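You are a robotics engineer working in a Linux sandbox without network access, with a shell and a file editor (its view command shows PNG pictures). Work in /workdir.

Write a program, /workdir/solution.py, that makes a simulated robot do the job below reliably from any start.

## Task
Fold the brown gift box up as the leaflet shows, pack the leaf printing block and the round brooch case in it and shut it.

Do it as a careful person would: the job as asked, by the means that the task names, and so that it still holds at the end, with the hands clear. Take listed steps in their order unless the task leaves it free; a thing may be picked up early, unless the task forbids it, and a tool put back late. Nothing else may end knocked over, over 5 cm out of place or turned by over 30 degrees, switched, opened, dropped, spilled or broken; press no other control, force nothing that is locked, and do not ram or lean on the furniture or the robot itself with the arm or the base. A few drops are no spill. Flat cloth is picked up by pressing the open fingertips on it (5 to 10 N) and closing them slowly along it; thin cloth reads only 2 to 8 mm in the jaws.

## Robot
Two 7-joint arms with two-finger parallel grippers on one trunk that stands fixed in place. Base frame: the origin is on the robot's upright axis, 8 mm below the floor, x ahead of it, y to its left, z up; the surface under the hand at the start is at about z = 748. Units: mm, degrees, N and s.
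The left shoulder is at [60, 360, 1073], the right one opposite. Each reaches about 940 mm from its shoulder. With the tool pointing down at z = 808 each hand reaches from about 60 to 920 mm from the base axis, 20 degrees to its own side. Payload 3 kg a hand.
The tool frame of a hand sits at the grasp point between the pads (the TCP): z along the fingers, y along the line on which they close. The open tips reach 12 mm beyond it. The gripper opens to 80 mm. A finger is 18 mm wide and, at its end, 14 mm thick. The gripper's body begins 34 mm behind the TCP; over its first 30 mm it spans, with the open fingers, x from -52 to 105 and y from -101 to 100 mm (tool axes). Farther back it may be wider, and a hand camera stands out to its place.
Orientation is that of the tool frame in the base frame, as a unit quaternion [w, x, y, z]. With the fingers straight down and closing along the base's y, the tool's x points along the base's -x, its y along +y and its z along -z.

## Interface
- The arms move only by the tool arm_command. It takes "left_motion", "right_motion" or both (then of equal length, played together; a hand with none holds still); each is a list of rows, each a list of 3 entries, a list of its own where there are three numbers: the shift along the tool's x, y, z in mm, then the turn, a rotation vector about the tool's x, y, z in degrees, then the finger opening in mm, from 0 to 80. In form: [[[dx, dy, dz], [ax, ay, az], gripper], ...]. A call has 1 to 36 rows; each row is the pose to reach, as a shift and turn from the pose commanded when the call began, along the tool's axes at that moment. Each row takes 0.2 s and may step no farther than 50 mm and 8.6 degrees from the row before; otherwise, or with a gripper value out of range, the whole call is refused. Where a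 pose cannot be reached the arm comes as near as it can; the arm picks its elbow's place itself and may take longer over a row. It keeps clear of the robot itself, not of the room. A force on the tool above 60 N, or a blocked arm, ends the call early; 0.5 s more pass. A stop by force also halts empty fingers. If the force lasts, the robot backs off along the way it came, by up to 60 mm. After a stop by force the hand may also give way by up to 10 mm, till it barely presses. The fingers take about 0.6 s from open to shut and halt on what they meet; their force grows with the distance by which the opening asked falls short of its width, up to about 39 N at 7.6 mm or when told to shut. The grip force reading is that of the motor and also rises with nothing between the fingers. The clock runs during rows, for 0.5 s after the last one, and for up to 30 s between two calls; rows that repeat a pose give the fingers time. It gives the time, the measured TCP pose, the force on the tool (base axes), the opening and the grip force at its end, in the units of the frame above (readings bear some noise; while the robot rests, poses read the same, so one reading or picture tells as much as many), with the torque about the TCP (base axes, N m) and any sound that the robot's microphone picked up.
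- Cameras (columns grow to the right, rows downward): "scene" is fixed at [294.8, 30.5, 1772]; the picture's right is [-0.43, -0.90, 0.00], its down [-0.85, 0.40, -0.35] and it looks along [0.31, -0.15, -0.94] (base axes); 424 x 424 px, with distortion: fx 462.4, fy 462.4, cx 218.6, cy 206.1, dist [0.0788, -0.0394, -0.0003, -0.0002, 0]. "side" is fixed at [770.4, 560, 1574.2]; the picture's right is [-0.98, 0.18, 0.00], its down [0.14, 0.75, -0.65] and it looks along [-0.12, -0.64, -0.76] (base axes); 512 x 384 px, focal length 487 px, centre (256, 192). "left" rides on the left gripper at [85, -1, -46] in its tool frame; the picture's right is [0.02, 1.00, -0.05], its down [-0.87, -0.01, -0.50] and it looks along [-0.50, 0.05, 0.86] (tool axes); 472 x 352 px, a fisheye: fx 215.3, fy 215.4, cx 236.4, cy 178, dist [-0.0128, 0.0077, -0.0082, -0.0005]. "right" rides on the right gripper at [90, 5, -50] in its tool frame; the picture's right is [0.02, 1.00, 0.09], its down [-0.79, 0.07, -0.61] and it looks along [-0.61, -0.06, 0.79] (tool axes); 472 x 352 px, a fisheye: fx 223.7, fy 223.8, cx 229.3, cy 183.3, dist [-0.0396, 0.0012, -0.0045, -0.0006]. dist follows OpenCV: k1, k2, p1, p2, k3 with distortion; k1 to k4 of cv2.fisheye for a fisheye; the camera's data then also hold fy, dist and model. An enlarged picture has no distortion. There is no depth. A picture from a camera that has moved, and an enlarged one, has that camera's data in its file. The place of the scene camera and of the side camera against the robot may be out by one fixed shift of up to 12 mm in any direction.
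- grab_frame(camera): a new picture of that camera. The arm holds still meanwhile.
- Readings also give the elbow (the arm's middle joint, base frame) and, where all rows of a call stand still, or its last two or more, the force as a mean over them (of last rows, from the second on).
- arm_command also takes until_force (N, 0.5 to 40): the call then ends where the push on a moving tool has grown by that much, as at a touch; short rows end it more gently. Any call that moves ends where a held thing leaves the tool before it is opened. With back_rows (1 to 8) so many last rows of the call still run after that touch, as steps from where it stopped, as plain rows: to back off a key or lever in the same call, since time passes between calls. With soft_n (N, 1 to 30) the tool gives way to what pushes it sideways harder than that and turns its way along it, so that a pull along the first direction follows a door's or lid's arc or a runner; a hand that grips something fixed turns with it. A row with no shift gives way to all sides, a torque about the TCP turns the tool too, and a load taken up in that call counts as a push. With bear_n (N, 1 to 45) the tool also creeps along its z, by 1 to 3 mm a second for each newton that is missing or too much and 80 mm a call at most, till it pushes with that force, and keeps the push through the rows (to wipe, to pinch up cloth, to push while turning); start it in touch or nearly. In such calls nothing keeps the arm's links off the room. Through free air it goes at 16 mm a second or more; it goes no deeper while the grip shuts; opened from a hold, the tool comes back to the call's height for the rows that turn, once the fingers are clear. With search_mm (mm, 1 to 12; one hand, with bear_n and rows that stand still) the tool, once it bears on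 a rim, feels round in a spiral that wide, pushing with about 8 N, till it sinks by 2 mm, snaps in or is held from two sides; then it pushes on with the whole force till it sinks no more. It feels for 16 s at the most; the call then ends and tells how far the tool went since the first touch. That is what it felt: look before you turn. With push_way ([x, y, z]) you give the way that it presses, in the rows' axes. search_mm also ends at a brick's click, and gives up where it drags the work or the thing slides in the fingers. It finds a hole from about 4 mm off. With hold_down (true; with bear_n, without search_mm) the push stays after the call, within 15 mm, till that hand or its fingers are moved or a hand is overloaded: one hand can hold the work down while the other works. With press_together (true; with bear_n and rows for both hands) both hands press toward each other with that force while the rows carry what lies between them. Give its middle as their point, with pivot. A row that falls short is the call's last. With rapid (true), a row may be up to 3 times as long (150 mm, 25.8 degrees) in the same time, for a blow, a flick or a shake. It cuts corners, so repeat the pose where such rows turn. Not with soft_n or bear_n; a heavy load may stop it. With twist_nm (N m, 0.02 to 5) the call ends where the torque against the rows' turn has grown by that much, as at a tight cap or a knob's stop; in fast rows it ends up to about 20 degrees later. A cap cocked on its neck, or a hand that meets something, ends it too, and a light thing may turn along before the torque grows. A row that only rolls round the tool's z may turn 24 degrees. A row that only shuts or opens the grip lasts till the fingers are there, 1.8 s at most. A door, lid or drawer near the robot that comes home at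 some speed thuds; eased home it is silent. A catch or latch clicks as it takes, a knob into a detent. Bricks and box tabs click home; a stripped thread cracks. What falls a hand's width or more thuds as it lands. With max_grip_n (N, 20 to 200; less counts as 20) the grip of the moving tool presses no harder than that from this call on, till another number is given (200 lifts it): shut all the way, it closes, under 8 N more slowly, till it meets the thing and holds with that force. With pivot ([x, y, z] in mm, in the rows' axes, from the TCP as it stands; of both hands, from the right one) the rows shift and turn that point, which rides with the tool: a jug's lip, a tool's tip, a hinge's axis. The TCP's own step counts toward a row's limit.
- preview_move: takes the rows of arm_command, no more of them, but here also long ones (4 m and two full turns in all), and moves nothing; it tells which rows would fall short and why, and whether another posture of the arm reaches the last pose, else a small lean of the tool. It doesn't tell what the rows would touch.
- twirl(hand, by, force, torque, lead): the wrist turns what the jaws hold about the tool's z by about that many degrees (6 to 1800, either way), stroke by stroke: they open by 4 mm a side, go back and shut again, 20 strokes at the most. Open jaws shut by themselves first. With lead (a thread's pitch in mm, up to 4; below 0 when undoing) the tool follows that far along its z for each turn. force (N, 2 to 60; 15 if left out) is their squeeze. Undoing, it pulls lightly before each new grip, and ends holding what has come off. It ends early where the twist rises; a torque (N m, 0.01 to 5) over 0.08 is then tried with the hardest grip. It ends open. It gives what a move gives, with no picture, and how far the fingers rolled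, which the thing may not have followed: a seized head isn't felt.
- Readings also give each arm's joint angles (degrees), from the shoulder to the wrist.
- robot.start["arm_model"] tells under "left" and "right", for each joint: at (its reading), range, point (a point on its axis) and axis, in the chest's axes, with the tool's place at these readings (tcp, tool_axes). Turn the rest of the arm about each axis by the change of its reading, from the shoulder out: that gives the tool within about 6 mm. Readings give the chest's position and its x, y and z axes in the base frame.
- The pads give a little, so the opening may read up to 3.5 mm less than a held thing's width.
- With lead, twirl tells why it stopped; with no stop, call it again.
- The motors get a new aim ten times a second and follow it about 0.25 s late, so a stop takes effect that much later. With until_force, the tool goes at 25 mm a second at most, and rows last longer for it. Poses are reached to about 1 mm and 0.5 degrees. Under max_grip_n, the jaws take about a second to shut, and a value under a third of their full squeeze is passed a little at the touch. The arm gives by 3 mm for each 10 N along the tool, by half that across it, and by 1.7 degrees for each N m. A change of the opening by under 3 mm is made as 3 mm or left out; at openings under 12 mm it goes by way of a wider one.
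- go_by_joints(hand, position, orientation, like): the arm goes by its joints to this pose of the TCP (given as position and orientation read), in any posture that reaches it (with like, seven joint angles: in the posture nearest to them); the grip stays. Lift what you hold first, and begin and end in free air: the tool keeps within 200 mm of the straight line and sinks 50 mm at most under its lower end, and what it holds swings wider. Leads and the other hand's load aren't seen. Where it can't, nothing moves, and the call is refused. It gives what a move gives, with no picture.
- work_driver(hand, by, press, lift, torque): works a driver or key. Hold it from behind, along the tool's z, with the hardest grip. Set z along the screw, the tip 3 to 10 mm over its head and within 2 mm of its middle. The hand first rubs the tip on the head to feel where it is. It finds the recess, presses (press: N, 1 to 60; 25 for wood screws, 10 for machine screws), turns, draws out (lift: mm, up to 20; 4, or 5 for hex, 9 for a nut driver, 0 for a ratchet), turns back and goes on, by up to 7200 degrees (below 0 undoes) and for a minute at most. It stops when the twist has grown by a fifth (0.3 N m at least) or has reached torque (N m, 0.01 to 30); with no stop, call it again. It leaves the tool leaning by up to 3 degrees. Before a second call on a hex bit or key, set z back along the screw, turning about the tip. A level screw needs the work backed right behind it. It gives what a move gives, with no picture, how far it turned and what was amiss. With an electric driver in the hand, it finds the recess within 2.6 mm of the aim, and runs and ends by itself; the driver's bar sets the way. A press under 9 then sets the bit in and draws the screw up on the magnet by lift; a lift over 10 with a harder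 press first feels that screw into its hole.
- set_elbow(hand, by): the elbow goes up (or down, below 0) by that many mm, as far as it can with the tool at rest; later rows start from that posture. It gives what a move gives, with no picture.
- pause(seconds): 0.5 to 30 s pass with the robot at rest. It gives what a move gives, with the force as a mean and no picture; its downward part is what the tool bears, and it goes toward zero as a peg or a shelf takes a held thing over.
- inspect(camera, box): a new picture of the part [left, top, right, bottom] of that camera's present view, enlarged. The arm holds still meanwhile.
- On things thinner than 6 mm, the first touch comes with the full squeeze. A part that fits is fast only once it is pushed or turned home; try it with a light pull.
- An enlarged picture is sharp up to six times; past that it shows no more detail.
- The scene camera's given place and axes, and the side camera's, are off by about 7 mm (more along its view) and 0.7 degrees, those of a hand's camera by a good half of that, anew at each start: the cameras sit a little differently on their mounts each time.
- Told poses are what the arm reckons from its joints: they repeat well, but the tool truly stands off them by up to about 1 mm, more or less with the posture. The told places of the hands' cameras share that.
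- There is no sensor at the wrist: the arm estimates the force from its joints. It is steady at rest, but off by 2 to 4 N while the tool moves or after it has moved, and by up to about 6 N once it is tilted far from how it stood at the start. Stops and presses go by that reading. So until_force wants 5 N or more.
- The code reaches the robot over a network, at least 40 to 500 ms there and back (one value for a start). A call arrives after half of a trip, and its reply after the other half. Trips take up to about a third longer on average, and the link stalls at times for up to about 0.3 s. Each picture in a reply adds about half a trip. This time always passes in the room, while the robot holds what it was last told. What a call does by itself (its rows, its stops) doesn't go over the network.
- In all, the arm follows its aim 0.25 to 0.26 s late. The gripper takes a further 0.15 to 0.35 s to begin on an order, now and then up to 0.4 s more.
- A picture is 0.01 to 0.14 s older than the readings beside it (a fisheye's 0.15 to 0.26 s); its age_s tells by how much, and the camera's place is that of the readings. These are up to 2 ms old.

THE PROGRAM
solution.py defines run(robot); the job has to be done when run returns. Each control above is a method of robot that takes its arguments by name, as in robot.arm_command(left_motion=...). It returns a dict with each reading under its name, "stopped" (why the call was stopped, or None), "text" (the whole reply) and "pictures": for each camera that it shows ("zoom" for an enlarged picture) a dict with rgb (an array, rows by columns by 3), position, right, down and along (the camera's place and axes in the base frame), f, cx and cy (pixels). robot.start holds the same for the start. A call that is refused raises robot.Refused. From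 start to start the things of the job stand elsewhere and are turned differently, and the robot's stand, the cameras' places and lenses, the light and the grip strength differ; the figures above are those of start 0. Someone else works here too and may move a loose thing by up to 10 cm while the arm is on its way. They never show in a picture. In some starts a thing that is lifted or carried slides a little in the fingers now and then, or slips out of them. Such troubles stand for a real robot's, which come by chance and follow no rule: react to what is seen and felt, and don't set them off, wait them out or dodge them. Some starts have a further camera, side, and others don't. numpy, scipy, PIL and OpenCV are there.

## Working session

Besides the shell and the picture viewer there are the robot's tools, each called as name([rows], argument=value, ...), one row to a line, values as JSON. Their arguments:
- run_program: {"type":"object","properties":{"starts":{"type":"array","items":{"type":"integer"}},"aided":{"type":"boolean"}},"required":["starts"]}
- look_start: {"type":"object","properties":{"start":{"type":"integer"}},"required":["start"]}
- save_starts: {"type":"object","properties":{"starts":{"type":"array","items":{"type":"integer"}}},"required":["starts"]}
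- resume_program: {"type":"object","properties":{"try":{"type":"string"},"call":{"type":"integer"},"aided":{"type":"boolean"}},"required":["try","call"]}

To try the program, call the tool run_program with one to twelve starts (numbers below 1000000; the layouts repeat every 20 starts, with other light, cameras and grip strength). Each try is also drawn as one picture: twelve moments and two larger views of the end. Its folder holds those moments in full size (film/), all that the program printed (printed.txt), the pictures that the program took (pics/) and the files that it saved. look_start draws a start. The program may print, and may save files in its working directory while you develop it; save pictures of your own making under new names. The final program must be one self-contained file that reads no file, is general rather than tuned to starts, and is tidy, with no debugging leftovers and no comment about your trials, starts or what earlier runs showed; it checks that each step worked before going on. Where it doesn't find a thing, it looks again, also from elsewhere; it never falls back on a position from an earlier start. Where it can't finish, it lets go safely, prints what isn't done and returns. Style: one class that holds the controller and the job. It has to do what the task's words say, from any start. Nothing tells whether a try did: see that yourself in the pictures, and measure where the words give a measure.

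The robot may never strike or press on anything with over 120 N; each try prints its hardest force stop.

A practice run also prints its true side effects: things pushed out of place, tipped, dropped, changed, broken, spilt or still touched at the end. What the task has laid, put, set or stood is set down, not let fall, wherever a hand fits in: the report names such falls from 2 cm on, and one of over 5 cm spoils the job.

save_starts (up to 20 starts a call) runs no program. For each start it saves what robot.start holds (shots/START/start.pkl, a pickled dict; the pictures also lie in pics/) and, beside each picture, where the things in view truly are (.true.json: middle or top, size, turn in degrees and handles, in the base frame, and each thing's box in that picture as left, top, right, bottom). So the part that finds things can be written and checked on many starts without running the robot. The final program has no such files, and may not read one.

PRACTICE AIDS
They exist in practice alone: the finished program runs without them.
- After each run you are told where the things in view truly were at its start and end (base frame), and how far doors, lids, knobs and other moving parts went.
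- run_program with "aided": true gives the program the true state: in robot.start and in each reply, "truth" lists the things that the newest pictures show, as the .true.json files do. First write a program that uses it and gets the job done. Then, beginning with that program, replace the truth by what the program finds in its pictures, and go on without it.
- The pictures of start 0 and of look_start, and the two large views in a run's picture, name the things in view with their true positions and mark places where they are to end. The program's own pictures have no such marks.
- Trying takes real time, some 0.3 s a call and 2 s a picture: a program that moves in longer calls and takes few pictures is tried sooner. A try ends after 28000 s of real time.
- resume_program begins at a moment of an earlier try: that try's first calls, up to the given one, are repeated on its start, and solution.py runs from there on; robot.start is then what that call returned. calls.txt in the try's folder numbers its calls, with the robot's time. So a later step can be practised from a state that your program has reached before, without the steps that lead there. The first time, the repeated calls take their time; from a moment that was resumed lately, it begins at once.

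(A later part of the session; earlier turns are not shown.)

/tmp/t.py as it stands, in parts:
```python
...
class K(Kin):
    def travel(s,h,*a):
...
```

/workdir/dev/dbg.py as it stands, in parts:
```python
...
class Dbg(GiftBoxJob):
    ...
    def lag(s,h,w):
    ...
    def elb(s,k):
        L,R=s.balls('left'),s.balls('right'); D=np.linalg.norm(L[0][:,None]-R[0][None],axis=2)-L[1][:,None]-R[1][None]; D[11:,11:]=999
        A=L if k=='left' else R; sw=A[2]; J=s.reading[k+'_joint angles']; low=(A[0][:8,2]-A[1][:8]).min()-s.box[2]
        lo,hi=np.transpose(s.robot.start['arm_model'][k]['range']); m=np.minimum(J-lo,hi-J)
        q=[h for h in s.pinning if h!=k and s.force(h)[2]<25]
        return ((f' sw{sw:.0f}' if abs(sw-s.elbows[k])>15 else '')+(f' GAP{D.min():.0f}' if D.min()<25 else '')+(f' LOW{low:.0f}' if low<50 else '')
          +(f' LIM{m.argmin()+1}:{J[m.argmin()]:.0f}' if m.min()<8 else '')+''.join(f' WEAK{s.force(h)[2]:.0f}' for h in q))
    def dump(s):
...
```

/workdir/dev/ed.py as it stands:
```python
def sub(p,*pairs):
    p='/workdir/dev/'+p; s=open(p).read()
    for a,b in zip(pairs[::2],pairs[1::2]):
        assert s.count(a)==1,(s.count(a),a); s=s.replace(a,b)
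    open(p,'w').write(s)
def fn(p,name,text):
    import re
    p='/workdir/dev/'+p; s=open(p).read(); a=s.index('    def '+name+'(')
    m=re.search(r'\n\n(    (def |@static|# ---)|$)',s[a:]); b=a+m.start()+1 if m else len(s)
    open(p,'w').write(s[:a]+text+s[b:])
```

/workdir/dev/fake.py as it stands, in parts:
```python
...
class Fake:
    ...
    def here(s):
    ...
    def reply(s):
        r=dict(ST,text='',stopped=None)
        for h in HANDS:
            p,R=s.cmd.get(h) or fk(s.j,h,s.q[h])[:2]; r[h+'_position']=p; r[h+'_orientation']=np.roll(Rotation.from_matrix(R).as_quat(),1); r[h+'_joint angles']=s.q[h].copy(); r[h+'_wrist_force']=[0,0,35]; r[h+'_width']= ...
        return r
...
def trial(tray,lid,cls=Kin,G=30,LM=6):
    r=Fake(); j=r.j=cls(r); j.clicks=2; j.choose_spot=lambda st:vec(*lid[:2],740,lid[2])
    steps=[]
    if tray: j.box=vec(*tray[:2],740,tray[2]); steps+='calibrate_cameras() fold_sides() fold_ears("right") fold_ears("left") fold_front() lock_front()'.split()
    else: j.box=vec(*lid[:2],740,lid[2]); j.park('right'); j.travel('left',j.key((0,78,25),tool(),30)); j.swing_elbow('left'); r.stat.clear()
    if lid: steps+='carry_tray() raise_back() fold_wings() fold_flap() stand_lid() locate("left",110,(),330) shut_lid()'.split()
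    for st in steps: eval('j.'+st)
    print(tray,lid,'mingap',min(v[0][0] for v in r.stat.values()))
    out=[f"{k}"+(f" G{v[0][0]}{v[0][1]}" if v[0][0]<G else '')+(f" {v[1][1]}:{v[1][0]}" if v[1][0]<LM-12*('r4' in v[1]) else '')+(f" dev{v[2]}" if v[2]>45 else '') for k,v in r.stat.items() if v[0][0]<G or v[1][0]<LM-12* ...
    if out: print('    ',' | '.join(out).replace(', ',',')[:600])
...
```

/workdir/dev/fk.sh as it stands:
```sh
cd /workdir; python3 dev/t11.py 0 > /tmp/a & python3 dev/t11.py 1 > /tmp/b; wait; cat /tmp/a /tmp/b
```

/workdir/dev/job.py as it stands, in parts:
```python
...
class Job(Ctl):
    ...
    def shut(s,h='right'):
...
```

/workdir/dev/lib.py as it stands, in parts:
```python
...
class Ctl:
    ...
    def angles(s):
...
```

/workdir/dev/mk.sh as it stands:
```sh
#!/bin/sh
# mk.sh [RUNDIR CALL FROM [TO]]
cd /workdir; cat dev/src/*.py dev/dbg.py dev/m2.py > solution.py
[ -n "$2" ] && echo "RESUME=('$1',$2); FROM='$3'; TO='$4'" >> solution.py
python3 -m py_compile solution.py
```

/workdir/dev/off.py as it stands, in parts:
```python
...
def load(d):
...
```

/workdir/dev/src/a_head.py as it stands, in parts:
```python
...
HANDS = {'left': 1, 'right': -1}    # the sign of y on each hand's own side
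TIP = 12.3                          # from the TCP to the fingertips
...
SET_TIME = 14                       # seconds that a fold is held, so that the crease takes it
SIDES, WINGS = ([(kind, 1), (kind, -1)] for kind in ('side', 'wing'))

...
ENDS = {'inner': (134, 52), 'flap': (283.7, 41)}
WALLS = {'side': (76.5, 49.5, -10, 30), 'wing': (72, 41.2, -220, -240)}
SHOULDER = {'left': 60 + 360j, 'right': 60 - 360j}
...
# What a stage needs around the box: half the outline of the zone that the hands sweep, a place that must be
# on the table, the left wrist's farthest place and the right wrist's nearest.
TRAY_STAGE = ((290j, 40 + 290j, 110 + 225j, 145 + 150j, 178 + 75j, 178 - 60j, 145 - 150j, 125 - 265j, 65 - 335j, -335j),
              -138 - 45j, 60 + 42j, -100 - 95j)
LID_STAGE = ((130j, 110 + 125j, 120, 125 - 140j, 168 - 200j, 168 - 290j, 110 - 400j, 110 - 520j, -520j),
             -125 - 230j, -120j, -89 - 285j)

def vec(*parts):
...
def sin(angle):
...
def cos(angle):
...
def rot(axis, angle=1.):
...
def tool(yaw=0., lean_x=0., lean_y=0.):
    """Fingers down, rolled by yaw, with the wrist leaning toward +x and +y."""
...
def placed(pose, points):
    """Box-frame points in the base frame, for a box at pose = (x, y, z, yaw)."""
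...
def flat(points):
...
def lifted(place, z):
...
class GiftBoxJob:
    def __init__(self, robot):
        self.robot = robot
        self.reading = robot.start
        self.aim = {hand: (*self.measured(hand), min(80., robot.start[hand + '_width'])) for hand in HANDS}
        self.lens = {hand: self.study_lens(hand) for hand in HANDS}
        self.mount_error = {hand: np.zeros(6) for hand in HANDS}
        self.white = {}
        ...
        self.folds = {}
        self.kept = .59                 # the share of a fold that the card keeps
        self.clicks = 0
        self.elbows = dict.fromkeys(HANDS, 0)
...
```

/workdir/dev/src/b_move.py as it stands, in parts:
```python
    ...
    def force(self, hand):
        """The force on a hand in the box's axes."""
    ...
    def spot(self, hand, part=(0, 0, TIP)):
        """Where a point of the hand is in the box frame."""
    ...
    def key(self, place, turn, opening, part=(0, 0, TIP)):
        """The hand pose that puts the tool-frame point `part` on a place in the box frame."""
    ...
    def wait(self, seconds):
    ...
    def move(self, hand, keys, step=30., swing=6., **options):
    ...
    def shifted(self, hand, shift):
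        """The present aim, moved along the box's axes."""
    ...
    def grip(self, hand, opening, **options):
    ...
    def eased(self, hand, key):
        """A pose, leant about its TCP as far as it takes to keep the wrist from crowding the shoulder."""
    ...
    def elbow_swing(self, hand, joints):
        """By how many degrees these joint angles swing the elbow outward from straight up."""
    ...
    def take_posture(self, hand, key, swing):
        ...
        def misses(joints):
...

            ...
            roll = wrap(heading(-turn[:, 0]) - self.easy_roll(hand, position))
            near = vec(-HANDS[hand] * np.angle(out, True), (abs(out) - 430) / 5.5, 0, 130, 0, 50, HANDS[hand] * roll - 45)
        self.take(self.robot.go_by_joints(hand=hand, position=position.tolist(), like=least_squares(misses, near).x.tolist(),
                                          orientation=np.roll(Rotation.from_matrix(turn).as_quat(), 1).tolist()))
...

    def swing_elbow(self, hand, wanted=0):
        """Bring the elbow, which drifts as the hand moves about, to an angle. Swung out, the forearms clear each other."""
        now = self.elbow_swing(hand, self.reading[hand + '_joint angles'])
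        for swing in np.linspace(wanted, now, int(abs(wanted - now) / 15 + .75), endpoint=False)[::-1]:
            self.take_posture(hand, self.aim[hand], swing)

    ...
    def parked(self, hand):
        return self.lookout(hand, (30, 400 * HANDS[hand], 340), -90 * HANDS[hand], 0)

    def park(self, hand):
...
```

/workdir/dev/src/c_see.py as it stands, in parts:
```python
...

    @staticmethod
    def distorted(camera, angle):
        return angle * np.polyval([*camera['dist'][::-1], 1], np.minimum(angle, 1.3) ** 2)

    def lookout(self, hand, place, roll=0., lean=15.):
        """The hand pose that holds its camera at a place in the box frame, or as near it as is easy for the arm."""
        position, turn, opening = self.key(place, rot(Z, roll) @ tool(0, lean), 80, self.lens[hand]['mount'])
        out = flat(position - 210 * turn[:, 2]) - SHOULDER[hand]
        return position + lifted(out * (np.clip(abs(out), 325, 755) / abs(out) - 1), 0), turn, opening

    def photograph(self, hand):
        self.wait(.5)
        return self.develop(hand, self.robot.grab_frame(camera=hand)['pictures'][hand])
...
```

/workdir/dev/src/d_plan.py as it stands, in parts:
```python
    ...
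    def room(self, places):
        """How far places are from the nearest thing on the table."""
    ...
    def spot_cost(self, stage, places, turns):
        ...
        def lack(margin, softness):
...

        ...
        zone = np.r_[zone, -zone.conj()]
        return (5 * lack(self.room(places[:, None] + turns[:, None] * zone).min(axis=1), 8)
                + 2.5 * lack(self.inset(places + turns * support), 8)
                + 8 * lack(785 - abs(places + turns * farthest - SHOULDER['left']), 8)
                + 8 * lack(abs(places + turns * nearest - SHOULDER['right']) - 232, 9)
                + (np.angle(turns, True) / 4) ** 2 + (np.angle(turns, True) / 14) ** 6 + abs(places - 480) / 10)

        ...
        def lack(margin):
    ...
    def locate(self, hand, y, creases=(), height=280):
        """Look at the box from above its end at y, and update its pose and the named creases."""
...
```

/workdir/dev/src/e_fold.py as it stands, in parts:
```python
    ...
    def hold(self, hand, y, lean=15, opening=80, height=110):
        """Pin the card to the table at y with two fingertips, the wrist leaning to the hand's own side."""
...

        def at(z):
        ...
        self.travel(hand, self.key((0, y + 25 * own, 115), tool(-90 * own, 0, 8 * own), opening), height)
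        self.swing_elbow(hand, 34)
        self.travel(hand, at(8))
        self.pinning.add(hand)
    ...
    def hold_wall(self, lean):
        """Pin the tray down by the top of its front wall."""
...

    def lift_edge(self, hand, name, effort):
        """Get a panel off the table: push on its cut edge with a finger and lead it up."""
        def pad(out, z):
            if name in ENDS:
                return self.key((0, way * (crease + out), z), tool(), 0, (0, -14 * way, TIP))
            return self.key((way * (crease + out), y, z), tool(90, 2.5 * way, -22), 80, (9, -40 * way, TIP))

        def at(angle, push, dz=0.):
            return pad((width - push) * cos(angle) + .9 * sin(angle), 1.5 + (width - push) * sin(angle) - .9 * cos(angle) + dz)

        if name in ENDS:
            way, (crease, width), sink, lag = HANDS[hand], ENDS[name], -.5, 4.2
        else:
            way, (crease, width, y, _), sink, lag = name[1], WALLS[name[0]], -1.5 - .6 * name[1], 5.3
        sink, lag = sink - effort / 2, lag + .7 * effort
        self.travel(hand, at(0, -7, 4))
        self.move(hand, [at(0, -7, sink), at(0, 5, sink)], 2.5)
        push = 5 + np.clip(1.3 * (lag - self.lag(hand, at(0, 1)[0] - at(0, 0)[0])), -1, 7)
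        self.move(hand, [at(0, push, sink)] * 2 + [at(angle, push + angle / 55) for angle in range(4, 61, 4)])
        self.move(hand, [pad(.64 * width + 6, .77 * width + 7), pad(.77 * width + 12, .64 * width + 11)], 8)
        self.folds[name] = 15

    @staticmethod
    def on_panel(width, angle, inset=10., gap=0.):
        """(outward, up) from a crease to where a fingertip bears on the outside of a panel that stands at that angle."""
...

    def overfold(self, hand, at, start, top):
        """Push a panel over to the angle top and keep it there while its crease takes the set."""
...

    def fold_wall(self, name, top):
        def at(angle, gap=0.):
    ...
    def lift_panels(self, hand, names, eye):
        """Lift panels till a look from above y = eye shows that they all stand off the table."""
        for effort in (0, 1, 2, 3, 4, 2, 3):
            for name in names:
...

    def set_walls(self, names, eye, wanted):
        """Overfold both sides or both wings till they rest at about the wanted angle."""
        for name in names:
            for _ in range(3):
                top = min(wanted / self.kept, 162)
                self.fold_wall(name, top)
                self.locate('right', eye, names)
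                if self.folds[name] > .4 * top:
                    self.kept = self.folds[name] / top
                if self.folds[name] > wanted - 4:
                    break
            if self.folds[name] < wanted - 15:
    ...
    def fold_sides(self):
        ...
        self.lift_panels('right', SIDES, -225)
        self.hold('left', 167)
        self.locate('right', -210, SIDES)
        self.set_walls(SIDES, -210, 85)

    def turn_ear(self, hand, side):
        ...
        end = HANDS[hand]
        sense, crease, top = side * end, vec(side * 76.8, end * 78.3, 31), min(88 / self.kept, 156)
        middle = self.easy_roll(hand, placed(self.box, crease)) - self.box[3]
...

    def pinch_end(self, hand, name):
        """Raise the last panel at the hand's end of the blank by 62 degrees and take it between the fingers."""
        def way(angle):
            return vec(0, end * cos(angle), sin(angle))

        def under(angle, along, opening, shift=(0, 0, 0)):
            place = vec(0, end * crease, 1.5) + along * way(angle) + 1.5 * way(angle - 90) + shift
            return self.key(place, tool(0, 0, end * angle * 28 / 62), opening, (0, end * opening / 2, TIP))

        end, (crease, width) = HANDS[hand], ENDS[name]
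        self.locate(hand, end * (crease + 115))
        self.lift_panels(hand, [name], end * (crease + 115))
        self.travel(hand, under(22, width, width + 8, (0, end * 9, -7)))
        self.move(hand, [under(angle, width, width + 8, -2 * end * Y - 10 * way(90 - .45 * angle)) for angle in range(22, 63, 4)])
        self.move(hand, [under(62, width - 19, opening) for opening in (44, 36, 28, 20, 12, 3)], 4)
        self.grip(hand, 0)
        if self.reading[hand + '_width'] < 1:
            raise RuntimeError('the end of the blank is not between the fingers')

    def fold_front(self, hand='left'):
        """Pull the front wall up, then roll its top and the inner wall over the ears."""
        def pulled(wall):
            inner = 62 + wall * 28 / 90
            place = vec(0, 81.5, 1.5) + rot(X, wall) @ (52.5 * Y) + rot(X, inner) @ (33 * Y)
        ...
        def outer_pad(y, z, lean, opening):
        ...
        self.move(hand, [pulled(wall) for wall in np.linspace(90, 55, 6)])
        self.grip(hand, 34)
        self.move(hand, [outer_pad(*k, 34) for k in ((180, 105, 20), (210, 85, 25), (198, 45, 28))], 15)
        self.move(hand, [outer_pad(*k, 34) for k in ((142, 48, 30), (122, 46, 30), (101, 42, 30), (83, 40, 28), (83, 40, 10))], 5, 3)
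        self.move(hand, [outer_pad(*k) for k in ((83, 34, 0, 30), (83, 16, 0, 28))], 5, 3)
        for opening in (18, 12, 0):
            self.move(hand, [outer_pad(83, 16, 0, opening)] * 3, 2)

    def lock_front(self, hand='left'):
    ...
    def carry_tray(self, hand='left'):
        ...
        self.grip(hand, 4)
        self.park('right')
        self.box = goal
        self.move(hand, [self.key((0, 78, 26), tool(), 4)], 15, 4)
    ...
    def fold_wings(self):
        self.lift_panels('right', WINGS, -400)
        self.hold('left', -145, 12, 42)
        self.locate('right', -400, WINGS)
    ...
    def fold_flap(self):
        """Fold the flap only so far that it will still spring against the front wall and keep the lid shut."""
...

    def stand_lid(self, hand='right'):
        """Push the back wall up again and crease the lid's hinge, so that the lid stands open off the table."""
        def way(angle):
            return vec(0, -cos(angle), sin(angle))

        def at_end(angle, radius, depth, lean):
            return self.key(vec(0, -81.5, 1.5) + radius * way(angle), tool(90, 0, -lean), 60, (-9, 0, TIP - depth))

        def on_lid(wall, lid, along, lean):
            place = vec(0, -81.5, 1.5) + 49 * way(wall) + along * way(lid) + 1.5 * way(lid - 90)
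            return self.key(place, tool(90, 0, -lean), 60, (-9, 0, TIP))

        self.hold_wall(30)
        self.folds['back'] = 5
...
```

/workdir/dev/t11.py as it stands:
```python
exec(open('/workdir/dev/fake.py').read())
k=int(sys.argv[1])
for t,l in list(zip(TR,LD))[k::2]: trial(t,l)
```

```bash
cd /workdir && cat dev/t2.py; ls runs/*/data.pkl | sed 's/runs.//; s/.data.pkl//' | tr '\n' ' '; python3 - <<'E'
import json,glob
for s in range(20):
    T={}
    for f in glob.glob(f'shots/{s}/pics/*.true.json')+glob.glob(f'shots/{s+40}/pics/*.true.json'):
        d=json.load(open(f)); d=d if isinstance(d,list) else d.get('things',d)
        for t in d: T[t['name']]=t
    g=lambda n:(T[n]['centre'][:2],T[n]['yaw']) if n in T else None
    print(s,g('brown gift box'),g('goods board'),g('gift box leaflet'))
print(T['goods board'],T.get('gift box leaflet'))
E
```

```text
exec(open('/workdir/dev/off.py').read())
warnings.simplefilter('ignore')
def px(G,z): z=(np.asarray(z)-flat(G[0,0]))/3; return np.round(np.c_[z.imag,z.real]).astype('i4')
def onb(pose,z): return flat(pose)+np.exp(1j*np.radians(pose[3]))*np.asarray(z)
def draw(j,vs,extra=(),path=()):
    G=j.table_grid(3); im=np.nanmean([j.sample(v,'colour',G) for v in vs],axis=0); im=np.nan_to_num(im)[:,:,::-1].clip(0,255).astype('u1').copy()
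    im[np.abs(j.room(flat(G)))<3.5]=(0,0,255); im[np.abs(j.inset(flat(G)))<2]=(0,255,0)
    for pose,col,z in extra:
        cv2.polylines(im,[px(G,onb(pose,flat(shape({})['floor'][0])))],True,col)
        cv2.polylines(im,[px(G,onb(pose,q)) for q in (np.array(z[0]),-np.conj(z[0]))],False,col)
    for pose,(e,w,o,sh,tu) in path:
        q=px(G,onb(pose,sh+tu*(e-9*w))); cv2.polylines(im,[q],False,(255,0,255),2); cv2.circle(im,tuple(map(int,q[0])),3,(255,0,255))
        cv2.polylines(im,[px(G,onb(pose,sh[-1]+tu[-1]*np.array([60+189j,125+130j,115-260j,56-324j,-56-324j,-115-260j,-125+130j,-60+189j])))],True,(0,255,255))
    return im[20:280,30:470]
ims=[]
for d in runs(*sys.argv[1:]):
    D,j=load(d); vs=[j.develop(w['hand'],w['pic']) for w in D['views'][:4]]
    j.search_box(vs[1]); j.fit(vs,reaches=(16,8,4),height_known=False,calibrate=True); j.map_table(vs); t=time.time()
    a=j.choose_spot(TRAY_STAGE); b=j.choose_spot(LID_STAGE); path=[]
    cost=lambda st,p: round(j.spot_cost(st,np.array([flat(p)]),np.exp(1j*np.radians(p[3:])))[0])
    while len(path)<9 and (p:=j.plan_push(a)) is not None:
        path.append((j.box.copy(),p)); z=onb(j.box,p[3][-1]); j.box=vec(z.real,z.imag,j.box[2],j.box[3]+np.angle(p[4][-1],True))
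    print(d[-8:],a.round()[[0,1,3]],cost(TRAY_STAGE,a),'got',j.box.round()[[0,1,3]],cost(TRAY_STAGE,j.box),len(path),'lid',b.round()[[0,1,3]],cost(LID_STAGE,b),f'{time.time()-t:.0f}s')
    ims.append(draw(j,vs,[(j.box,(255,0,0),TRAY_STAGE),(b,(0,128,0),LID_STAGE)],path))
tile(ims,min(4,len(ims)))
031_start20 031_start21 031_start22 031_start25 032_start26 032_start33 032_start35 033_start26 033_start33 033_start35 034_start35 035_start26 035_start33 035_start35 036_start33 037_start26 037_start33 037_start35 039_start26 040_start26 040_start33 040_start35 041_start26 041_start33 041_start35 042_start35 043_start35 044_start35 046_start35 047_start24 047_start26 047_start27 047_start31 047_start33 047_start38 048_start27 049_start24 049_start26 049_start27 049_start31 049_start38 050_start24 050_start35 050_start38 051_start38 0 ([540.0, -99.0], 165.0) ([618.0, 183.0], -122.0) None
1 ([411.0, -136.0], -167.0) ([495.0, 176.0], -155.0) ([806.0, -202.0], -67.0)
2 ([464.0, -36.0], -168.0) ([455.0, 244.0], -98.0) ([762.0, -48.0], -79.0)
3 ([390.0, -199.0], -176.0) ([582.0, 100.0], -154.0) None
4 ([436.0, -230.0], -172.0) ([431.0, 209.0], -151.0) ([773.0, -202.0], -98.0)
5 ([494.0, -148.0], 124.0) ([599.0, 183.0], -148.0) ([814.0, -162.0], -90.0)
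6 ([711.0, -271.0], 140.0) ([694.0, 171.0], -145.0) None
7 ([420.0, -101.0], -144.0) ([528.0, 159.0], 139.0) ([850.0, -107.0], -78.0)
8 ([405.0, -181.0], -169.0) ([383.0, 273.0], -178.0) ([709.0, -19.0], -93.0)
9 ([523.0, -12.0], -166.0) ([533.0, 282.0], -101.0) ([824.0, -57.0], -87.0)
10 ([642.0, -195.0], -175.0) ([635.0, 168.0], 84.0) None
11 ([377.0, -214.0], -176.0) ([388.0, 121.0], -88.0) ([820.0, -159.0], -110.0)
12 ([622.0, -227.0], 132.0) ([615.0, 186.0], -71.0) None
13 ([371.0, -324.0], -179.0) ([370.0, 67.0], 163.0) ([713.0, -255.0], -110.0)
14 ([566.0, -186.0], 164.0) ([599.0, 144.0], -6.0) ([875.0, -110.0], -78.0)
15 ([494.0, 13.0], -134.0) ([572.0, 255.0], 30.0) None
16 ([397.0, -202.0], 162.0) ([400.0, 112.0], -51.0) ([710.0, -253.0], -89.0)
17 ([448.0, -99.0], -145.0) ([435.0, 192.0], 21.0) None
18 ([593.0, -156.0], -178.0) ([736.0, 200.0], 79.0) None
19 ([553.0, -100.0], 162.0) ([520.0, 246.0], 114.0) None
{'name': 'goods board', 'centre': [520.0, 246.0, 755.0], 'size': [121.0, 197.0, 11.0], 'yaw': 114.0, 'tilt': 0, 'foot_top_z': [750.0, 761.0], 'box': [145, 3, 284, 141]} None
```

```bash
cd /workdir && python3 dev/t2.py 047_start33 && python3 -c "
import cv2; im=cv2.imread('v/m.png'); cv2.imwrite('v/m.png',cv2.resize(im,None,fx=2,fy=2))"
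```

```text
_start33 [ 345. -375.   15.] 72 got [ 355. -371.   11.] 80 1 lid [ 352. -207.    3.] 35 1s
```

View /workdir/v/m.png

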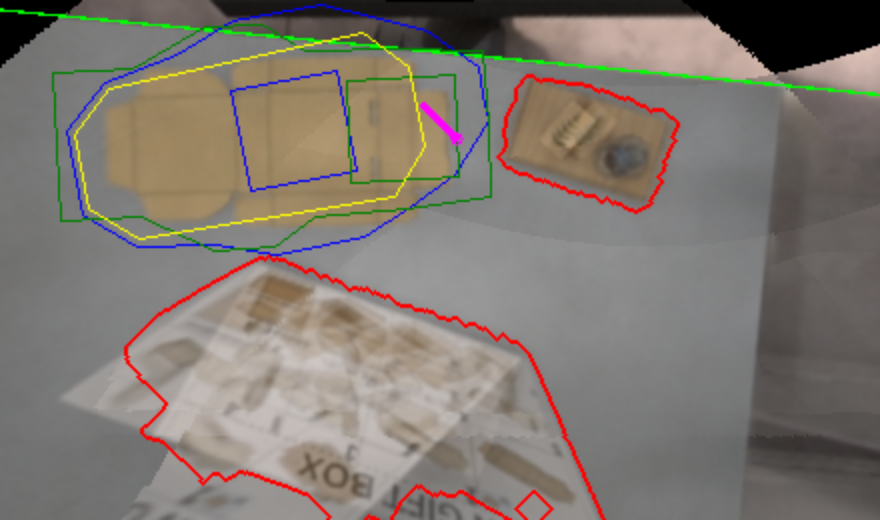

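```bash
cd /workdir && cp -r dev/src dev/src_049 && cat > /tmp/e.py <<'E'
exec(open('/workdir/dev/ed.py').read())
sub('src/a_head.py',"TRAY_STAGE = ((290j, 40 + 290j, 110 + 225j, 145 + 150j,","TRAY_STAGE = ((232j, 75 + 225j, 145 + 150j,",
 "        self.kept = .59                 # the share of a fold that the card keeps\n","",
 "SIDES, WINGS =","KEPT = .59                          # the share of such a fold that the card keeps\nPINCHED = 68                        # the angle at which an end panel is taken between the fingers\nSIDES, WINGS =",
 "-125 - 230j, -120j, -89 - 285j","-125 - 230j, -85j, -89 - 285j")
sub('src/d_plan.py',"""                + 8 * lack(abs(places + turns * nearest - SHOULDER['right']) - 232, 9)
""","""                + 8 * lack(elbow_room - 232, 9) + .5 * lack(elbow_room - 350, 20)
""","        return (5 * lack(self.room(places[:, None]","        elbow_room = abs(places + turns * nearest - SHOULDER['right'])\n        return (5 * lack(self.room(places[:, None]")
fn('src/c_see.py','lookout','''    def lookout(self, hand, place, roll=0., lean=15.):
        """The hand pose that holds its camera at a place in the box frame, or as near it as is easy for the arm."""
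        position, turn, opening = self.key(place, rot(Z, roll) @ tool(0, lean), 80, self.lens[hand]['mount'])
        for shoulder, reach in ((SHOULDER[hand].conjugate(), np.inf), (SHOULDER[hand], 755)):
            out = flat(position - 210 * turn[:, 2]) - shoulder
            position = position + lifted(out * (np.clip(abs(out), 335, reach) / abs(out) - 1), 0)
        return position, turn, opening
''')
F='src/e_fold.py'
sub(F,"        self.swing_elbow(hand, 34)\n","        self.swing_elbow(hand, 38)\n")
fn(F,'lift_edge','''    def lift_edge(self, hand, name, effort):
        """Get a panel off the table: push on its cut edge with a finger and lead it up."""
        def pad(out, z):
            if name in ENDS:
                return self.key((0, way * (crease + out), z), tool(), 0, (0, -14 * way, TIP))
            return self.key((way * (crease + out), y, z), tool(90, 2.5 * way, -22), 80, (9, -40 * way, TIP))

        def at(angle, push, dz=0.):
            return pad((width - push) * cos(angle) + .9 * sin(angle), 1.5 + (width - push) * sin(angle) - .9 * cos(angle) + dz)

        # A fingertip that slides away from the robot digs in, so it may hardly bear on the table.
        if name in ENDS:
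            way, (crease, width), bearing, push = HANDS[hand], ENDS[name], .7, 7 + effort
        else:
            way, (crease, width, y, _), bearing, push = name[1], WALLS[name[0]], 1.2 + .9 * name[1], 9.5 + effort
        self.travel(hand, at(0, -5, 4))
        self.move(hand, [at(0, -5, -2.5)], 2.5)
        sink = self.lag(hand, -Z) - 2.5 - bearing
        self.move(hand, [at(0, -5, sink), at(0, -1, sink), at(0, 3, sink), at(1, .7 * push, sink)]
                  + [at(angle, push - angle / 40) for angle in range(4, 61, 4)], 3.5)
        self.move(hand, [pad(.64 * width + 6, .77 * width + 7), pad(.77 * width + 12, .64 * width + 11)], 8)
        self.folds[name] = 15
''')
fn(F,'on_panel','@@')
sub(F,"    @staticmethod\n@@\n","")
fn(F,'overfold','@@'); sub(F,"@@\n","")
fn(F,'fold_wall','''    def fold_wall(self, name, top, hand='right'):
        """Push a side or a wing over to the angle top and keep it there while its crease takes the set."""
        def at(angle, gap=0.):
            if angle > 90:
                out, z = (width - 10) * cos(angle), (width - 10) * sin(angle)
            else:
                out, z = width * cos(angle) + gap - 2 * min(1, (90 - angle) / 30), max(6.4, width * sin(angle) - 10)
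            place = side * (crease + out + 1.5 * sin(angle)), y, z + 1.5 - 1.5 * cos(angle)
            return self.key(place, tool(90, 0, -19), 76, (9, -38 * side, TIP))

        side, (crease, width, _, y) = name[1], WALLS[name[0]]
        self.travel(hand, at(self.folds[name], 12))
        self.move(hand, [at(angle) for angle in np.linspace(self.folds[name], top, 18)])
        self.wait(SET_TIME + 4)
        self.move(hand, [at(angle) for angle in np.linspace(top, .45 * top, 7)])
        self.folds[name] = top * KEPT
''')
fn(F,'set_walls','''    def set_walls(self, names, eye, wanted):
        """Overfold both sides or both wings till they rest at about the wanted angle."""
        for name in names:
            for more in (0, 3, 5):
                self.fold_wall(name, wanted / KEPT + more)
                self.locate('right', eye, names)
                if self.folds[name] > wanted - 4.5:
                    break
            if self.folds[name] < wanted - 15:
                raise RuntimeError(f'a {name[0]} does not stay up')
''')
sub(F,"(0, 1, 2, 3, 4, 2, 3)","(0, 1.5, 3, 0, 4.5, -1.5, 3)","self.hold('left', 167)","self.hold('left', 170, 9)","self.set_walls(SIDES, -210, 85)","self.set_walls(SIDES, -210, 89.5)",
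 "sense, crease, top = side * end, vec(side * 76.8, end * 78.3, 31), min(88 / self.kept, 156)","sense, crease, top = side * end, vec(side * 76.8, end * 78.3, 31), 90 / KEPT")
fn(F,'pinch_end','''    def pinch_end(self, hand, name):
        """Raise the last panel at the hand's end of the blank and take it between the fingers."""
        def way(angle):
            return vec(0, end * cos(angle), sin(angle))

        def under(angle, along, opening, shift=(0, 0, 0)):
            place = vec(0, end * crease, 1.5) + along * way(angle) + 1.5 * way(angle - 90) + shift
            return self.key(place, tool(0, 0, end * angle * (90 / PINCHED - 1)), opening, (0, end * opening / 2, TIP))

        end, (crease, width) = HANDS[hand], ENDS[name]
        self.locate(hand, end * (crease + 115))
        self.lift_panels(hand, [name], end * (crease + 115))
        self.travel(hand, under(22, width, width + 8, (0, end * 9, -7)))
        self.move(hand, [under(angle, width, width + 8, -2 * end * Y - 10 * way(90 - angle / 3))
                         for angle in np.linspace(22, PINCHED, 12)])
        self.move(hand, [under(PINCHED, width - 19, 30, 13.5 * way(PINCHED - 90))], 4)
        self.grip(hand, 0)
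        if self.reading[hand + '_width'] < 1:
            raise RuntimeError('the end of the blank is not between the fingers')
''')
sub(F,"inner = 62 + wall * 28 / 90","inner = PINCHED + wall * (1 - PINCHED / 90)",
"""        self.grip(hand, 34)
        self.move(hand, [outer_pad(*k, 34) for k in ((180, 105, 20), (210, 85, 25), (198, 45, 28))], 15)
        self.move(hand, [outer_pad(*k, 34) for k in ((142, 48, 30), (122, 46, 30), (101, 42, 30), (83, 40, 28), (83, 40, 10))], 5, 3)
        self.move(hand, [outer_pad(*k) for k in ((83, 34, 0, 30), (83, 16, 0, 28))], 5, 3)
        for opening in (18, 12, 0):
            self.move(hand, [outer_pad(83, 16, 0, opening)] * 3, 2)
""","""        self.grip(hand, 42)
        self.move(hand, [outer_pad(*k, 42) for k in ((180, 105, 20), (214, 85, 25), (204, 50, 30))], 15)
        self.move(hand, [outer_pad(*k, 42) for k in ((142, 50, 37), (113, 44, 40), (98, 41, 40), (85, 41, 40), (85, 41, 10))], 5, 3)
        self.move(hand, [outer_pad(*k) for k in ((85, 34, 0, 40), (85, 27, 0, 33), (84, 21, 0, 26))], 2.5, 3)
        self.move(hand, [outer_pad(84, 17, 0, 18)] * 3, 2)
        self.move(hand, [outer_pad(83, 16, 0, 0)] * 4, 2)
        if not 7 < self.reading[hand + '_width'] < 13 or self.spot(hand)[2] > 26:
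            raise RuntimeError('the inner wall has not come down over the ears')
        self.box[:3] = placed(self.box, (self.spot(hand)[1] - 78) * Y)
""")
fn(F,'raise_back','''    def by_flap(self, wall, lid, flap):
        """The pose of the hand that pinches the flap, with back wall, lid and flap rising from the table at these angles."""
        links = ((49, wall), (153.2 + wall / 60, lid), (22, flap))
        place = vec(0, -81.5, 1.5) + sum(length * vec(0, -cos(angle), sin(angle)) for length, angle in links)
        return self.key(place, tool(0, 0, flap - 90), 0)

    def raise_back(self, hand='right'):
        """Pull the back wall upright by the lid's flap, then lay the lid down again to fold its wings."""
        self.elbows[hand] = 30
        self.swing_elbow(hand, 30)
        self.hold('left', -140, 20, 70)
        self.pinch_end(hand, 'flap')
        self.hold_wall(25)
        way_up = [self.by_flap(wall, wall, PINCHED + wall * (1 - PINCHED / 90)) for wall in (1.5, 2.5, 4, *np.linspace(6, 90, 24))]
        self.move(hand, way_up)
        self.move(hand, way_up[::-1])
        self.move('left', [self.key(vec(0, -81.5, 0) + rot(X, angle) @ vec(0, 166, 52), tool(-90, 0, 25), 80, (1, 0, TIP))
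                           for angle in range(0, 34, 2)])
        self.hold('left', -140, 20, 70, 170)
        self.grip(hand, 70)
        self.folds['flap'] = 35
        self.locate(hand, -380, ['flap'])
''')
sub(F,"self.hold('left', -145, 12, 42)","self.hold('left', -140, 20, 42)")
fn(F,'fold_flap','''    def fold_flap(self, hand='right'):
        """Fold the flap only so far that it will still spring against the front wall and keep the lid shut."""
        self.pinch_end(hand, 'flap')
        self.hold_wall(35)
        self.move(hand, [self.by_flap(1, 1, flap) for flap in np.linspace(PINCHED, 112, 10)])
        self.wait(SET_TIME)
''')
fn(F,'stand_lid','''    def stand_lid(self, hand='right'):
        """Pull the back wall up again and crease the lid's hinge, so that the lid stands open off the table."""
        self.move(hand, [self.by_flap(wall, wall, 112 + wall / 30) for wall in np.linspace(3, 88, 24)])
        self.wait(SET_TIME)
        self.move(hand, [self.by_flap(wall, 88, 115) for wall in np.linspace(80, 35, 10)])
        self.wait(6)
        self.move(hand, [self.by_flap(45, 68, 120)], 10)
        self.grip(hand, 40)
        self.move(hand, [self.shifted(hand, (0, 25, 50))])
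        self.folds.update(back=45, lid=22, flap=62)
        self.elbows[hand] = 0
        self.park(hand)
''')
sub('dbg.py',"""f' LIM{m.argmin()+1}:{J[m.argmin()]:.0f}' if m.min()<8 else ''""","""f' LIM{m.argmin()+1}:{J[m.argmin()]:.0f}' if m.min()<5 else ''""","s.force(h)[2]<25]","s.force(h)[2]<20]","abs(sw-s.elbows[k])>15","abs(sw-s.elbows[k])>25 and k not in s.pinning")
sub('fake.py',"r[h+'_width']=50","r[h+'_width']=10")
E
python3 /tmp/e.py && dev/mk.sh && python3 dev/t2.py 031 047 044 && sed -i 's/^TR=.*/TR=[(375,-320,8),(470,-300,-5),(360,-330,15),(418,-275,3),(437,-232,8),(620,-190,15),(500,-100,0),(540,-200,-8)]/; s/^LD=.*/LD=[(352,-207,3),(400,-60,12),(400,-130,15),(455,-80,15),(430,20,0),(610,-50,10),(495,-28,0),(576,-27,4)]/' dev/fake.py && sh dev/fk.sh
```

```text
Traceback (most recent call last):
  File "/workdir/dev/t2.py", line 17, in <module>
    D,j=load(d); vs=[j.develop(w['hand'],w['pic']) for w in D['views'][:4]]
                               ~^^^^^^^^
TypeError: tuple indices must be integers or slices, not str
```

```bash
cd /workdir && python3 dev/t2.py 047 041_start35 && sed -i 's/^TR=.*/TR=[(375,-320,8),(470,-300,-5),(360,-330,15),(418,-275,3),(437,-232,8),(620,-190,15),(500,-100,0),(540,-200,-8)]/; s/^LD=.*/LD=[(352,-207,3),(400,-60,12),(400,-130,15),(455,-80,15),(430,20,0),(610,-50,10),(495,-28,0),(576,-27,4)]/' dev/fake.py && sh dev/fk.sh
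```

```text
_start24 [ 471. -158.    3.] 37 got [ 463. -168.    3.] 38 2 lid [457. -67.   0.] 35 1s
_start26 [ 611. -165.   12.] 48 got [ 613. -165.   12.] 48 3 lid [576. -81.  12.] 26 1s
_start27 [ 534. -221.    3.] 29 got [ 495. -243.    3.] 35 2 lid [ 527. -123.    3.] 16 1s
_start31 [ 471. -200.    0.] 45 got [ 470. -202.    2.] 44 3 lid [ 478. -172.    3.] 25 1s
_start33 [ 352. -382.   15.] 121 got [ 345. -386.   16.] 120 2 lid [ 345. -256.    6.] 65 1s
_start38 [ 604. -116.    3.] 20 got [ 594. -155.    2.] 25 0 lid [576. -32.   3.] 12 1s
_start35 [ 527. -123.    0.] 15 got [ 533. -117.   -2.] 16 3 lid [506. -25.   3.] 7 1s
(375, -320, 8) (352, -207, 3) mingap 31
     stand_lid/swing_elbow/take_posture dev181
(360, -330, 15) (400, -130, 15) mingap 31
     fold_flap/ r3:-6 | stand_lid/ r1:-18 | stand_lid/grip r1:-11 | stand_lid/park/travel r3:-30 | shut_lid/swing_elbow/take_posture r3:-9 dev98 | shut_lid/roll_lid/travel r3:-38 | shut_lid/roll_lid r1:-51 | shut_lid/park/travel r1:-51
(437, -232, 8) (430, 20, 0) mingap 24
     fold_sides/set_walls/fold_wall G24(8,0) | carry_tray/swing_elbow/take_posture dev79 | stand_lid/swing_elbow/take_posture dev153 | locate/swing_elbow/take_posture dev86 | shut_lid/swing_elbow/take_posture dev99
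(500, -100, 0) (495, -28, 0) mingap 36
     carry_tray/swing_elbow/take_posture dev88 | fold_flap/ r1:-10 | stand_lid/ r1:-21 | stand_lid/grip r1:-17 | stand_lid/park/travel r1:-18 | shut_lid/roll_lid/travel r3:-16 | shut_lid/roll_lid r1:-57 | shut_lid/park/travel r1:-57
(470, -300, -5) (400, -60, 12) mingap 25
     fold_sides/set_walls/fold_wall G25(8,0) | carry_tray/swing_elbow/take_posture dev78 | raise_back/swing_elbow/take_posture r1:-83 | raise_back/locate/travel r3:-134 | raise_back/pinch_end/travel r3:-165 | raise_back/pinch_end r3:-166 | raise_back/pinch_end/grip r3:-146 | raise_back/ r3:-145 | raise_back/grip r3:-145 | fold_wings/lift_edge/travel r3:-151 | fold_wings/lift_panels/lift_edge r3:-154 | fold_wings/locate/travel r3:-137 | fold_wings/fold_wall/travel r3:-151 | fold_wings/set_walls/fold_wall r3:-151 | fold_wings/swing_elbow/take_posture r3:-79 | fold_flap/locate/travel r3:-79 | fold_fla
(418, -275, 3) (455, -80, 15) mingap 24
     fold_sides/set_walls/fold_wall G24(8,0) | fold_flap/ r1:-2 | stand_lid/ r1:-12 | stand_lid/grip r1:-8 | stand_lid/park/travel r1:-10 | shut_lid/roll_lid/travel r3:-16 | shut_lid/roll_lid r1:-43 | shut_lid/park/travel r1:-43
(620, -190, 15) (610, -50, 10) mingap 36
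(540, -200, -8) (576, -27, 4) mingap 35
     carry_tray/swing_elbow/take_posture dev70
```

```bash
cd /workdir && cat > /tmp/e.py <<'E'
exec(open('/workdir/dev/ed.py').read())
sub('src/a_head.py',"178 + 75j, 178 - 60j,","166 + 75j, 166 - 60j,","168 - 200j, 168 - 290j","156 - 200j, 156 - 290j",
 "-138 - 45j, 60 + 42j, -100 - 95j)","-138 - 45j, 60 + 42j, (-100 - 95j, -95 + 90j))","-85j, -89 - 285j)","-85j, (-89 - 285j,))",
 "the left wrist's farthest place and the right wrist's nearest.","the left wrist's farthest place and the wrists' places nearest to the right shoulder.")
sub('src/d_plan.py',"elbow_room = abs(places + turns * nearest - SHOULDER['right'])","elbow_room = abs(places + np.outer(nearest, turns) - SHOULDER['right']).min(axis=0)")
sub('src/c_see.py',"def lookout(self, hand, place, roll=0., lean=15.):","def lookout(self, hand, place, roll=0., lean=15., stretch=335):",
"((SHOULDER[hand].conjugate(), np.inf), (SHOULDER[hand], 755))","((SHOULDER[hand].conjugate(), (335, None)), (SHOULDER[hand], (stretch, 755)))","np.clip(abs(out), 335, reach)","np.clip(abs(out), *reach)")
sub('src/b_move.py',"-90 * HANDS[hand], 0)","-90 * HANDS[hand], 0, 530)")
fn('src/b_move.py','park','''    def park(self, hand, swing=0):
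        """Take a hand aside, and set the swing of the elbow for the work to come."""
        self.travel(hand, self.parked(hand))
        self.elbows[hand] = swing
        self.swing_elbow(hand)
        self.swing_elbow(hand, swing)
''')
sub('src/e_fold.py',"return self.key(place, tool(90, 0, -19), 76, (9, -38 * side, TIP))","return self.eased(hand, self.key(place, tool(90, 0, -19), 76, (9, -38 * side, TIP)))",
"at(self.folds[name], 12)","at(self.folds[name], 9)",
"        self.elbows[hand] = 30\n        self.swing_elbow(hand, 30)\n","","        self.elbows[hand] = 0\n","",
"        self.park('right')\n        self.box = goal","        self.park('right', 30)\n        self.box = goal")
E
python3 /tmp/e.py && dev/mk.sh && python3 dev/t2.py 047 041_start35 && sh dev/fk.sh
```

```text
_start24 [ 478. -165.    0.] 32 got [ 480. -164.    0.] 33 2 lid [457. -60.   3.] 30 1s
_start26 [ 611. -165.   12.] 48 got [ 613. -165.   12.] 48 3 lid [576. -81.  12.] 26 1s
_start27 [ 534. -221.    3.] 29 got [ 495. -243.    3.] 35 2 lid [ 527. -123.    3.] 16 1s
_start31 [ 478. -200.    0.] 41 got [ 468. -207.   -1.] 44 3 lid [ 499. -165.    0.] 24 2s
_start33 [ 380. -326.    6.] 135 got [ 378. -328.    6.] 137 1 lid [ 352. -256.    6.] 63 1s
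_start38 [ 604. -116.    3.] 20 got [ 594. -155.    2.] 25 0 lid [576. -32.   3.] 12 1s
_start35 [ 527. -123.    0.] 15 got [ 533. -117.   -2.] 16 3 lid [506. -25.   3.] 7 1s
(375, -320, 8) (352, -207, 3) mingap 31
(360, -330, 15) (400, -130, 15) mingap 31
     fold_flap/ r3:-7 | stand_lid/ r1:-19 | stand_lid/grip r1:-12 | stand_lid/park/travel r3:-21 | shut_lid/roll_lid/travel r3:-29 | shut_lid/roll_lid r1:-44 | shut_lid/park/travel r1:-43
(437, -232, 8) (430, 20, 0) mingap 24
     fold_sides/set_walls/fold_wall G24(8,0) | locate/swing_elbow/take_posture dev86 | shut_lid/swing_elbow/take_posture dev99 | shut_lid/roll_lid r1:-53 | shut_lid/park/travel r1:-52
(500, -100, 0) (495, -28, 0) mingap 36
     fold_flap/ r1:-10 | stand_lid/ r1:-21 | stand_lid/grip r1:-17 | stand_lid/park/travel r1:-18 | shut_lid/roll_lid/travel r3:-8 | shut_lid/roll_lid r1:-53 | shut_lid/park/travel r1:-53
(470, -300, -5) (400, -60, 12) mingap 24
     fold_sides/set_walls/fold_wall G24(8,0) | fold_flap/ r1:-12 | stand_lid/ r1:-27 | stand_lid/grip r1:-22 | stand_lid/park/travel r1:-24 | locate/swing_elbow/take_posture dev68 | shut_lid/swing_elbow/take_posture dev82 | shut_lid/roll_lid/travel r3:-25 | shut_lid/roll_lid r1:-55 | shut_lid/park/travel r1:-55
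(418, -275, 3) (455, -80, 15) mingap 24
     fold_sides/set_walls/fold_wall G24(8,0) | fold_flap/ r1:-2 | stand_lid/ r1:-12 | stand_lid/grip r1:-8 | stand_lid/park/travel r1:-10 | shut_lid/roll_lid/travel r3:-14 | shut_lid/roll_lid r1:-41 | shut_lid/park/travel r1:-41
(620, -190, 15) (610, -50, 10) mingap 36
(540, -200, -8) (576, -27, 4) mingap 35
     fold_flap/ r1:-7 | stand_lid/ r1:-19 | stand_lid/grip r1:-14 | stand_lid/park/travel r1:-16 | stand_lid/swing_elbow/take_posture dev68
```

```bash
cd /workdir && cat > /tmp/t.py <<'E'
exec(open('/workdir/dev/fake.py').read())
class K(Kin):
    def take(s,r):
        super().take(r); q=s.robot.q['right']; s.robot.here()
        if abs(q-getattr(s,'lq',0)).max()>12: s.lq=q.copy(); print(s.robot.where,q.round().astype(int),round(s.elbow_swing('right',q)))
trial(None,(495,-28,0),K)
E
python3 /tmp/t.py | sed 's/  */ /g'
```

```text
park/travel/take [ 1 0 2 125 0 55 -87] 0
carry_tray/take_posture/take [ 93 -14 -87 125 -17 57 -75] 15
carry_tray/take_posture/take [ 96 -28 -86 124 -32 62 -64] 30
carry_tray/travel/take [ 84 -33 -74 143 -34 51 -55] 32
raise_back/travel/take [ 141 -29 -152 143 -50 17 35] 14
raise_back/travel/take [ 72 -30 -70 144 -30 50 -65] 29
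raise_back/travel/take [ 143 -28 -150 146 -31 13 21] 14
raise_back/pinch_end/take [ 120 -35 -128 147 -21 16 8] 28
raise_back/take [ 96 -2 -66 134 -2 47 32] 2
raise_back/take [ 120 -36 -131 146 -22 15 6] 28
raise_back/travel/take [ 80 -38 -75 143 -40 55 -56] 38
fold_wings/travel/take [ 132 -51 -131 127 -38 25 -64] 38
fold_wings/travel/take [ 72 -30 -70 144 -30 50 -65] 29
fold_wings/travel/take [ 137 -33 -142 158 -33 -5 -67] 22
fold_wings/lift_edge/take [ 124 -30 -128 160 -32 1 -67] 24
fold_wings/travel/take [ 72 -29 -70 144 -30 50 -66] 28
fold_wings/travel/take [ 134 -47 -134 129 -38 22 -64] 33
fold_wings/fold_wall/take [ 129 -40 -133 143 -40 14 -62] 29
fold_wings/travel/take [ 71 -28 -69 144 -29 50 -66] 28
fold_wings/travel/take [ 135 -31 -141 158 -32 0 -68] 21
fold_wings/fold_wall/take [ 133 -36 -136 146 -30 11 -69] 26
fold_wings/travel/take [ 69 -27 -68 145 -26 49 -68] 26
fold_flap/travel/take [ 142 -28 -149 145 -32 13 22] 15
fold_flap/pinch_end/take [ 120 -35 -128 147 -22 16 9] 28
fold_flap/take [ 174 -23 -164 139 -54 35 59] 6
stand_lid/take [ 185 -10 -146 122 -26 69 52] 5
stand_lid/travel/take [ 167 0 -165 125 0 55 -87] 0
shut_lid/travel/take [ 162 -21 -168 143 41 24 -45] 4
shut_lid/roll_lid/take [ 158 -31 -142 136 82 39 -65] 19
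shut_lid/roll_lid/take [ 183 -25 -151 136 57 15 -27] 12
shut_lid/roll_lid/take [ 205 -24 -171 135 32 16 3] 4
shut_lid/roll_lid/take [ 216 -24 -181 134 20 19 16] -1
shut_lid/travel/take [ 193 0 -191 125 0 55 -87] 0
None (495, -28, 0) mingap 60
 fold_flap/ r1:-10 | stand_lid/ r1:-21 | stand_lid/grip r1:-17 | stand_lid/park/travel r1:-18 | shut_lid/roll_lid/travel r3:-8 | shut_lid/roll_lid r1:-53 | shut_lid/park/travel r1:-53
```

```bash
cd /workdir && cat > /tmp/e.py <<'E'
exec(open('/workdir/dev/ed.py').read())
sub('src/b_move.py',"(abs(out) - 430) / 5.5, 0, 130, 0, 50, HANDS[hand] * roll - 45)\n","(abs(out) - 500) / 5.5, 0, 130, 0, 50, HANDS[hand] * roll - 45)\n        elif abs(near[1]) < 8:\n            # With the upper arm upright, the shoulder could turn either way: this way leaves its joints more room.\n            near[:3] = near[0] + near[2] - 90, 14, 90\n")
E
python3 /tmp/e.py && dev/mk.sh && sh dev/fk.sh
```

```text
(375, -320, 8) (352, -207, 3) mingap 31
     fold_ears/swing_elbow/take_posture dev53 | carry_tray/swing_elbow/take_posture dev47 | raise_back/swing_elbow/take_posture r1:-4 | raise_back/locate/travel r1:-6 | raise_back/lift_edge/travel r1:-18 | raise_back/lift_panels/lift_edge r1:-20 | raise_back/pinch_end/travel r1:1 | raise_back/pinch_end r1:-4 | raise_back/pinch_end/grip r1:-4 | raise_back/ r3:-14 | raise_back/grip r1:-1 | fold_flap/locate/travel r1:-1 | fold_flap/pinch_end/travel r1:-4 | fold_flap/pinch_end r1:-9 | fold_flap/pinch_end/grip r1:-9 | fold_flap/ r1:-9
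(360, -330, 15) (400, -130, 15) mingap 31
     carry_tray/swing_elbow/take_posture dev47 | fold_flap/ r3:-7 | stand_lid/ r1:-19 | stand_lid/grip r1:-12 | stand_lid/park/travel r3:-21 | shut_lid/roll_lid/travel r3:-29 | shut_lid/roll_lid r1:-44 | shut_lid/park/travel r1:-43
(437, -232, 8) (430, 20, 0) mingap 24
     fold_sides/set_walls/fold_wall G24(8,0) | carry_tray/swing_elbow/take_posture dev47 | raise_back/lift_panels/lift_edge r3:4 | raise_back/ r3:5 | locate/swing_elbow/take_posture dev86 | shut_lid/swing_elbow/take_posture dev99
(500, -100, 0) (495, -28, 0) mingap 36
     carry_tray/swing_elbow/take_posture dev47
(470, -300, -5) (400, -60, 12) mingap 24
     fold_sides/set_walls/fold_wall G24(8,0) | carry_tray/swing_elbow/take_posture dev47 | locate/swing_elbow/take_posture dev68 | shut_lid/swing_elbow/take_posture dev82
(418, -275, 3) (455, -80, 15) mingap 24
     fold_sides/set_walls/fold_wall G24(8,0) | fold_ears/swing_elbow/take_posture dev46 | carry_tray/swing_elbow/take_posture dev47
(620, -190, 15) (610, -50, 10) mingap 36
(540, -200, -8) (576, -27, 4) mingap 35
     carry_tray/swing_elbow/take_posture dev47
```

```bash
cd /workdir && cat > /tmp/e.py <<'E'
exec(open('/workdir/dev/ed.py').read())
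sub('src/b_move.py',"""        now = self.elbow_swing(hand, self.reading[hand + '_joint angles'])
        for swing in np.linspace(wanted, now, int(abs(wanted - now) / 15 + .75), endpoint=False)[::-1]:
""","""        joints = self.reading[hand + '_joint angles']
        now, twisted = self.elbow_swing(hand, joints), wanted == 0 and abs(joints[2]) > 60
        for swing in np.linspace(wanted, now, int(max(abs(wanted - now) / 15 + .75, twisted)), endpoint=False)[::-1]:
""")
E
python3 /tmp/e.py && dev/mk.sh && sh dev/fk.sh | cut -c1-300
```

```text
(375, -320, 8) (352, -207, 3) mingap 31
     fold_ears/swing_elbow/take_posture dev53 | carry_tray/swing_elbow/take_posture dev47 | raise_back/swing_elbow/take_posture r1:-4 | raise_back/locate/travel r1:-6 | raise_back/lift_edge/travel r1:-18 | raise_back/lift_panels/lift_edge r1:-20 | raise_back/pinch_end/travel r1:1 | raise_back/pinch_
(360, -330, 15) (400, -130, 15) mingap 31
     carry_tray/swing_elbow/take_posture dev47 | fold_flap/ r3:-7 | stand_lid/ r1:-19 | stand_lid/grip r1:-12 | stand_lid/park/travel r3:-21
(437, -232, 8) (430, 20, 0) mingap 24
     fold_sides/set_walls/fold_wall G24(8,0) | carry_tray/swing_elbow/take_posture dev47 | raise_back/lift_panels/lift_edge r3:4 | raise_back/ r3:5 | locate/swing_elbow/take_posture dev86 | shut_lid/swing_elbow/take_posture dev99
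(500, -100, 0) (495, -28, 0) mingap 36
     carry_tray/swing_elbow/take_posture dev47
(470, -300, -5) (400, -60, 12) mingap 24
     fold_sides/set_walls/fold_wall G24(8,0) | carry_tray/swing_elbow/take_posture dev47 | locate/swing_elbow/take_posture dev68 | shut_lid/swing_elbow/take_posture dev82
(418, -275, 3) (455, -80, 15) mingap 24
     fold_sides/set_walls/fold_wall G24(8,0) | fold_ears/swing_elbow/take_posture dev46 | carry_tray/swing_elbow/take_posture dev47
(620, -190, 15) (610, -50, 10) mingap 36
(540, -200, -8) (576, -27, 4) mingap 35
     carry_tray/swing_elbow/take_posture dev47
```

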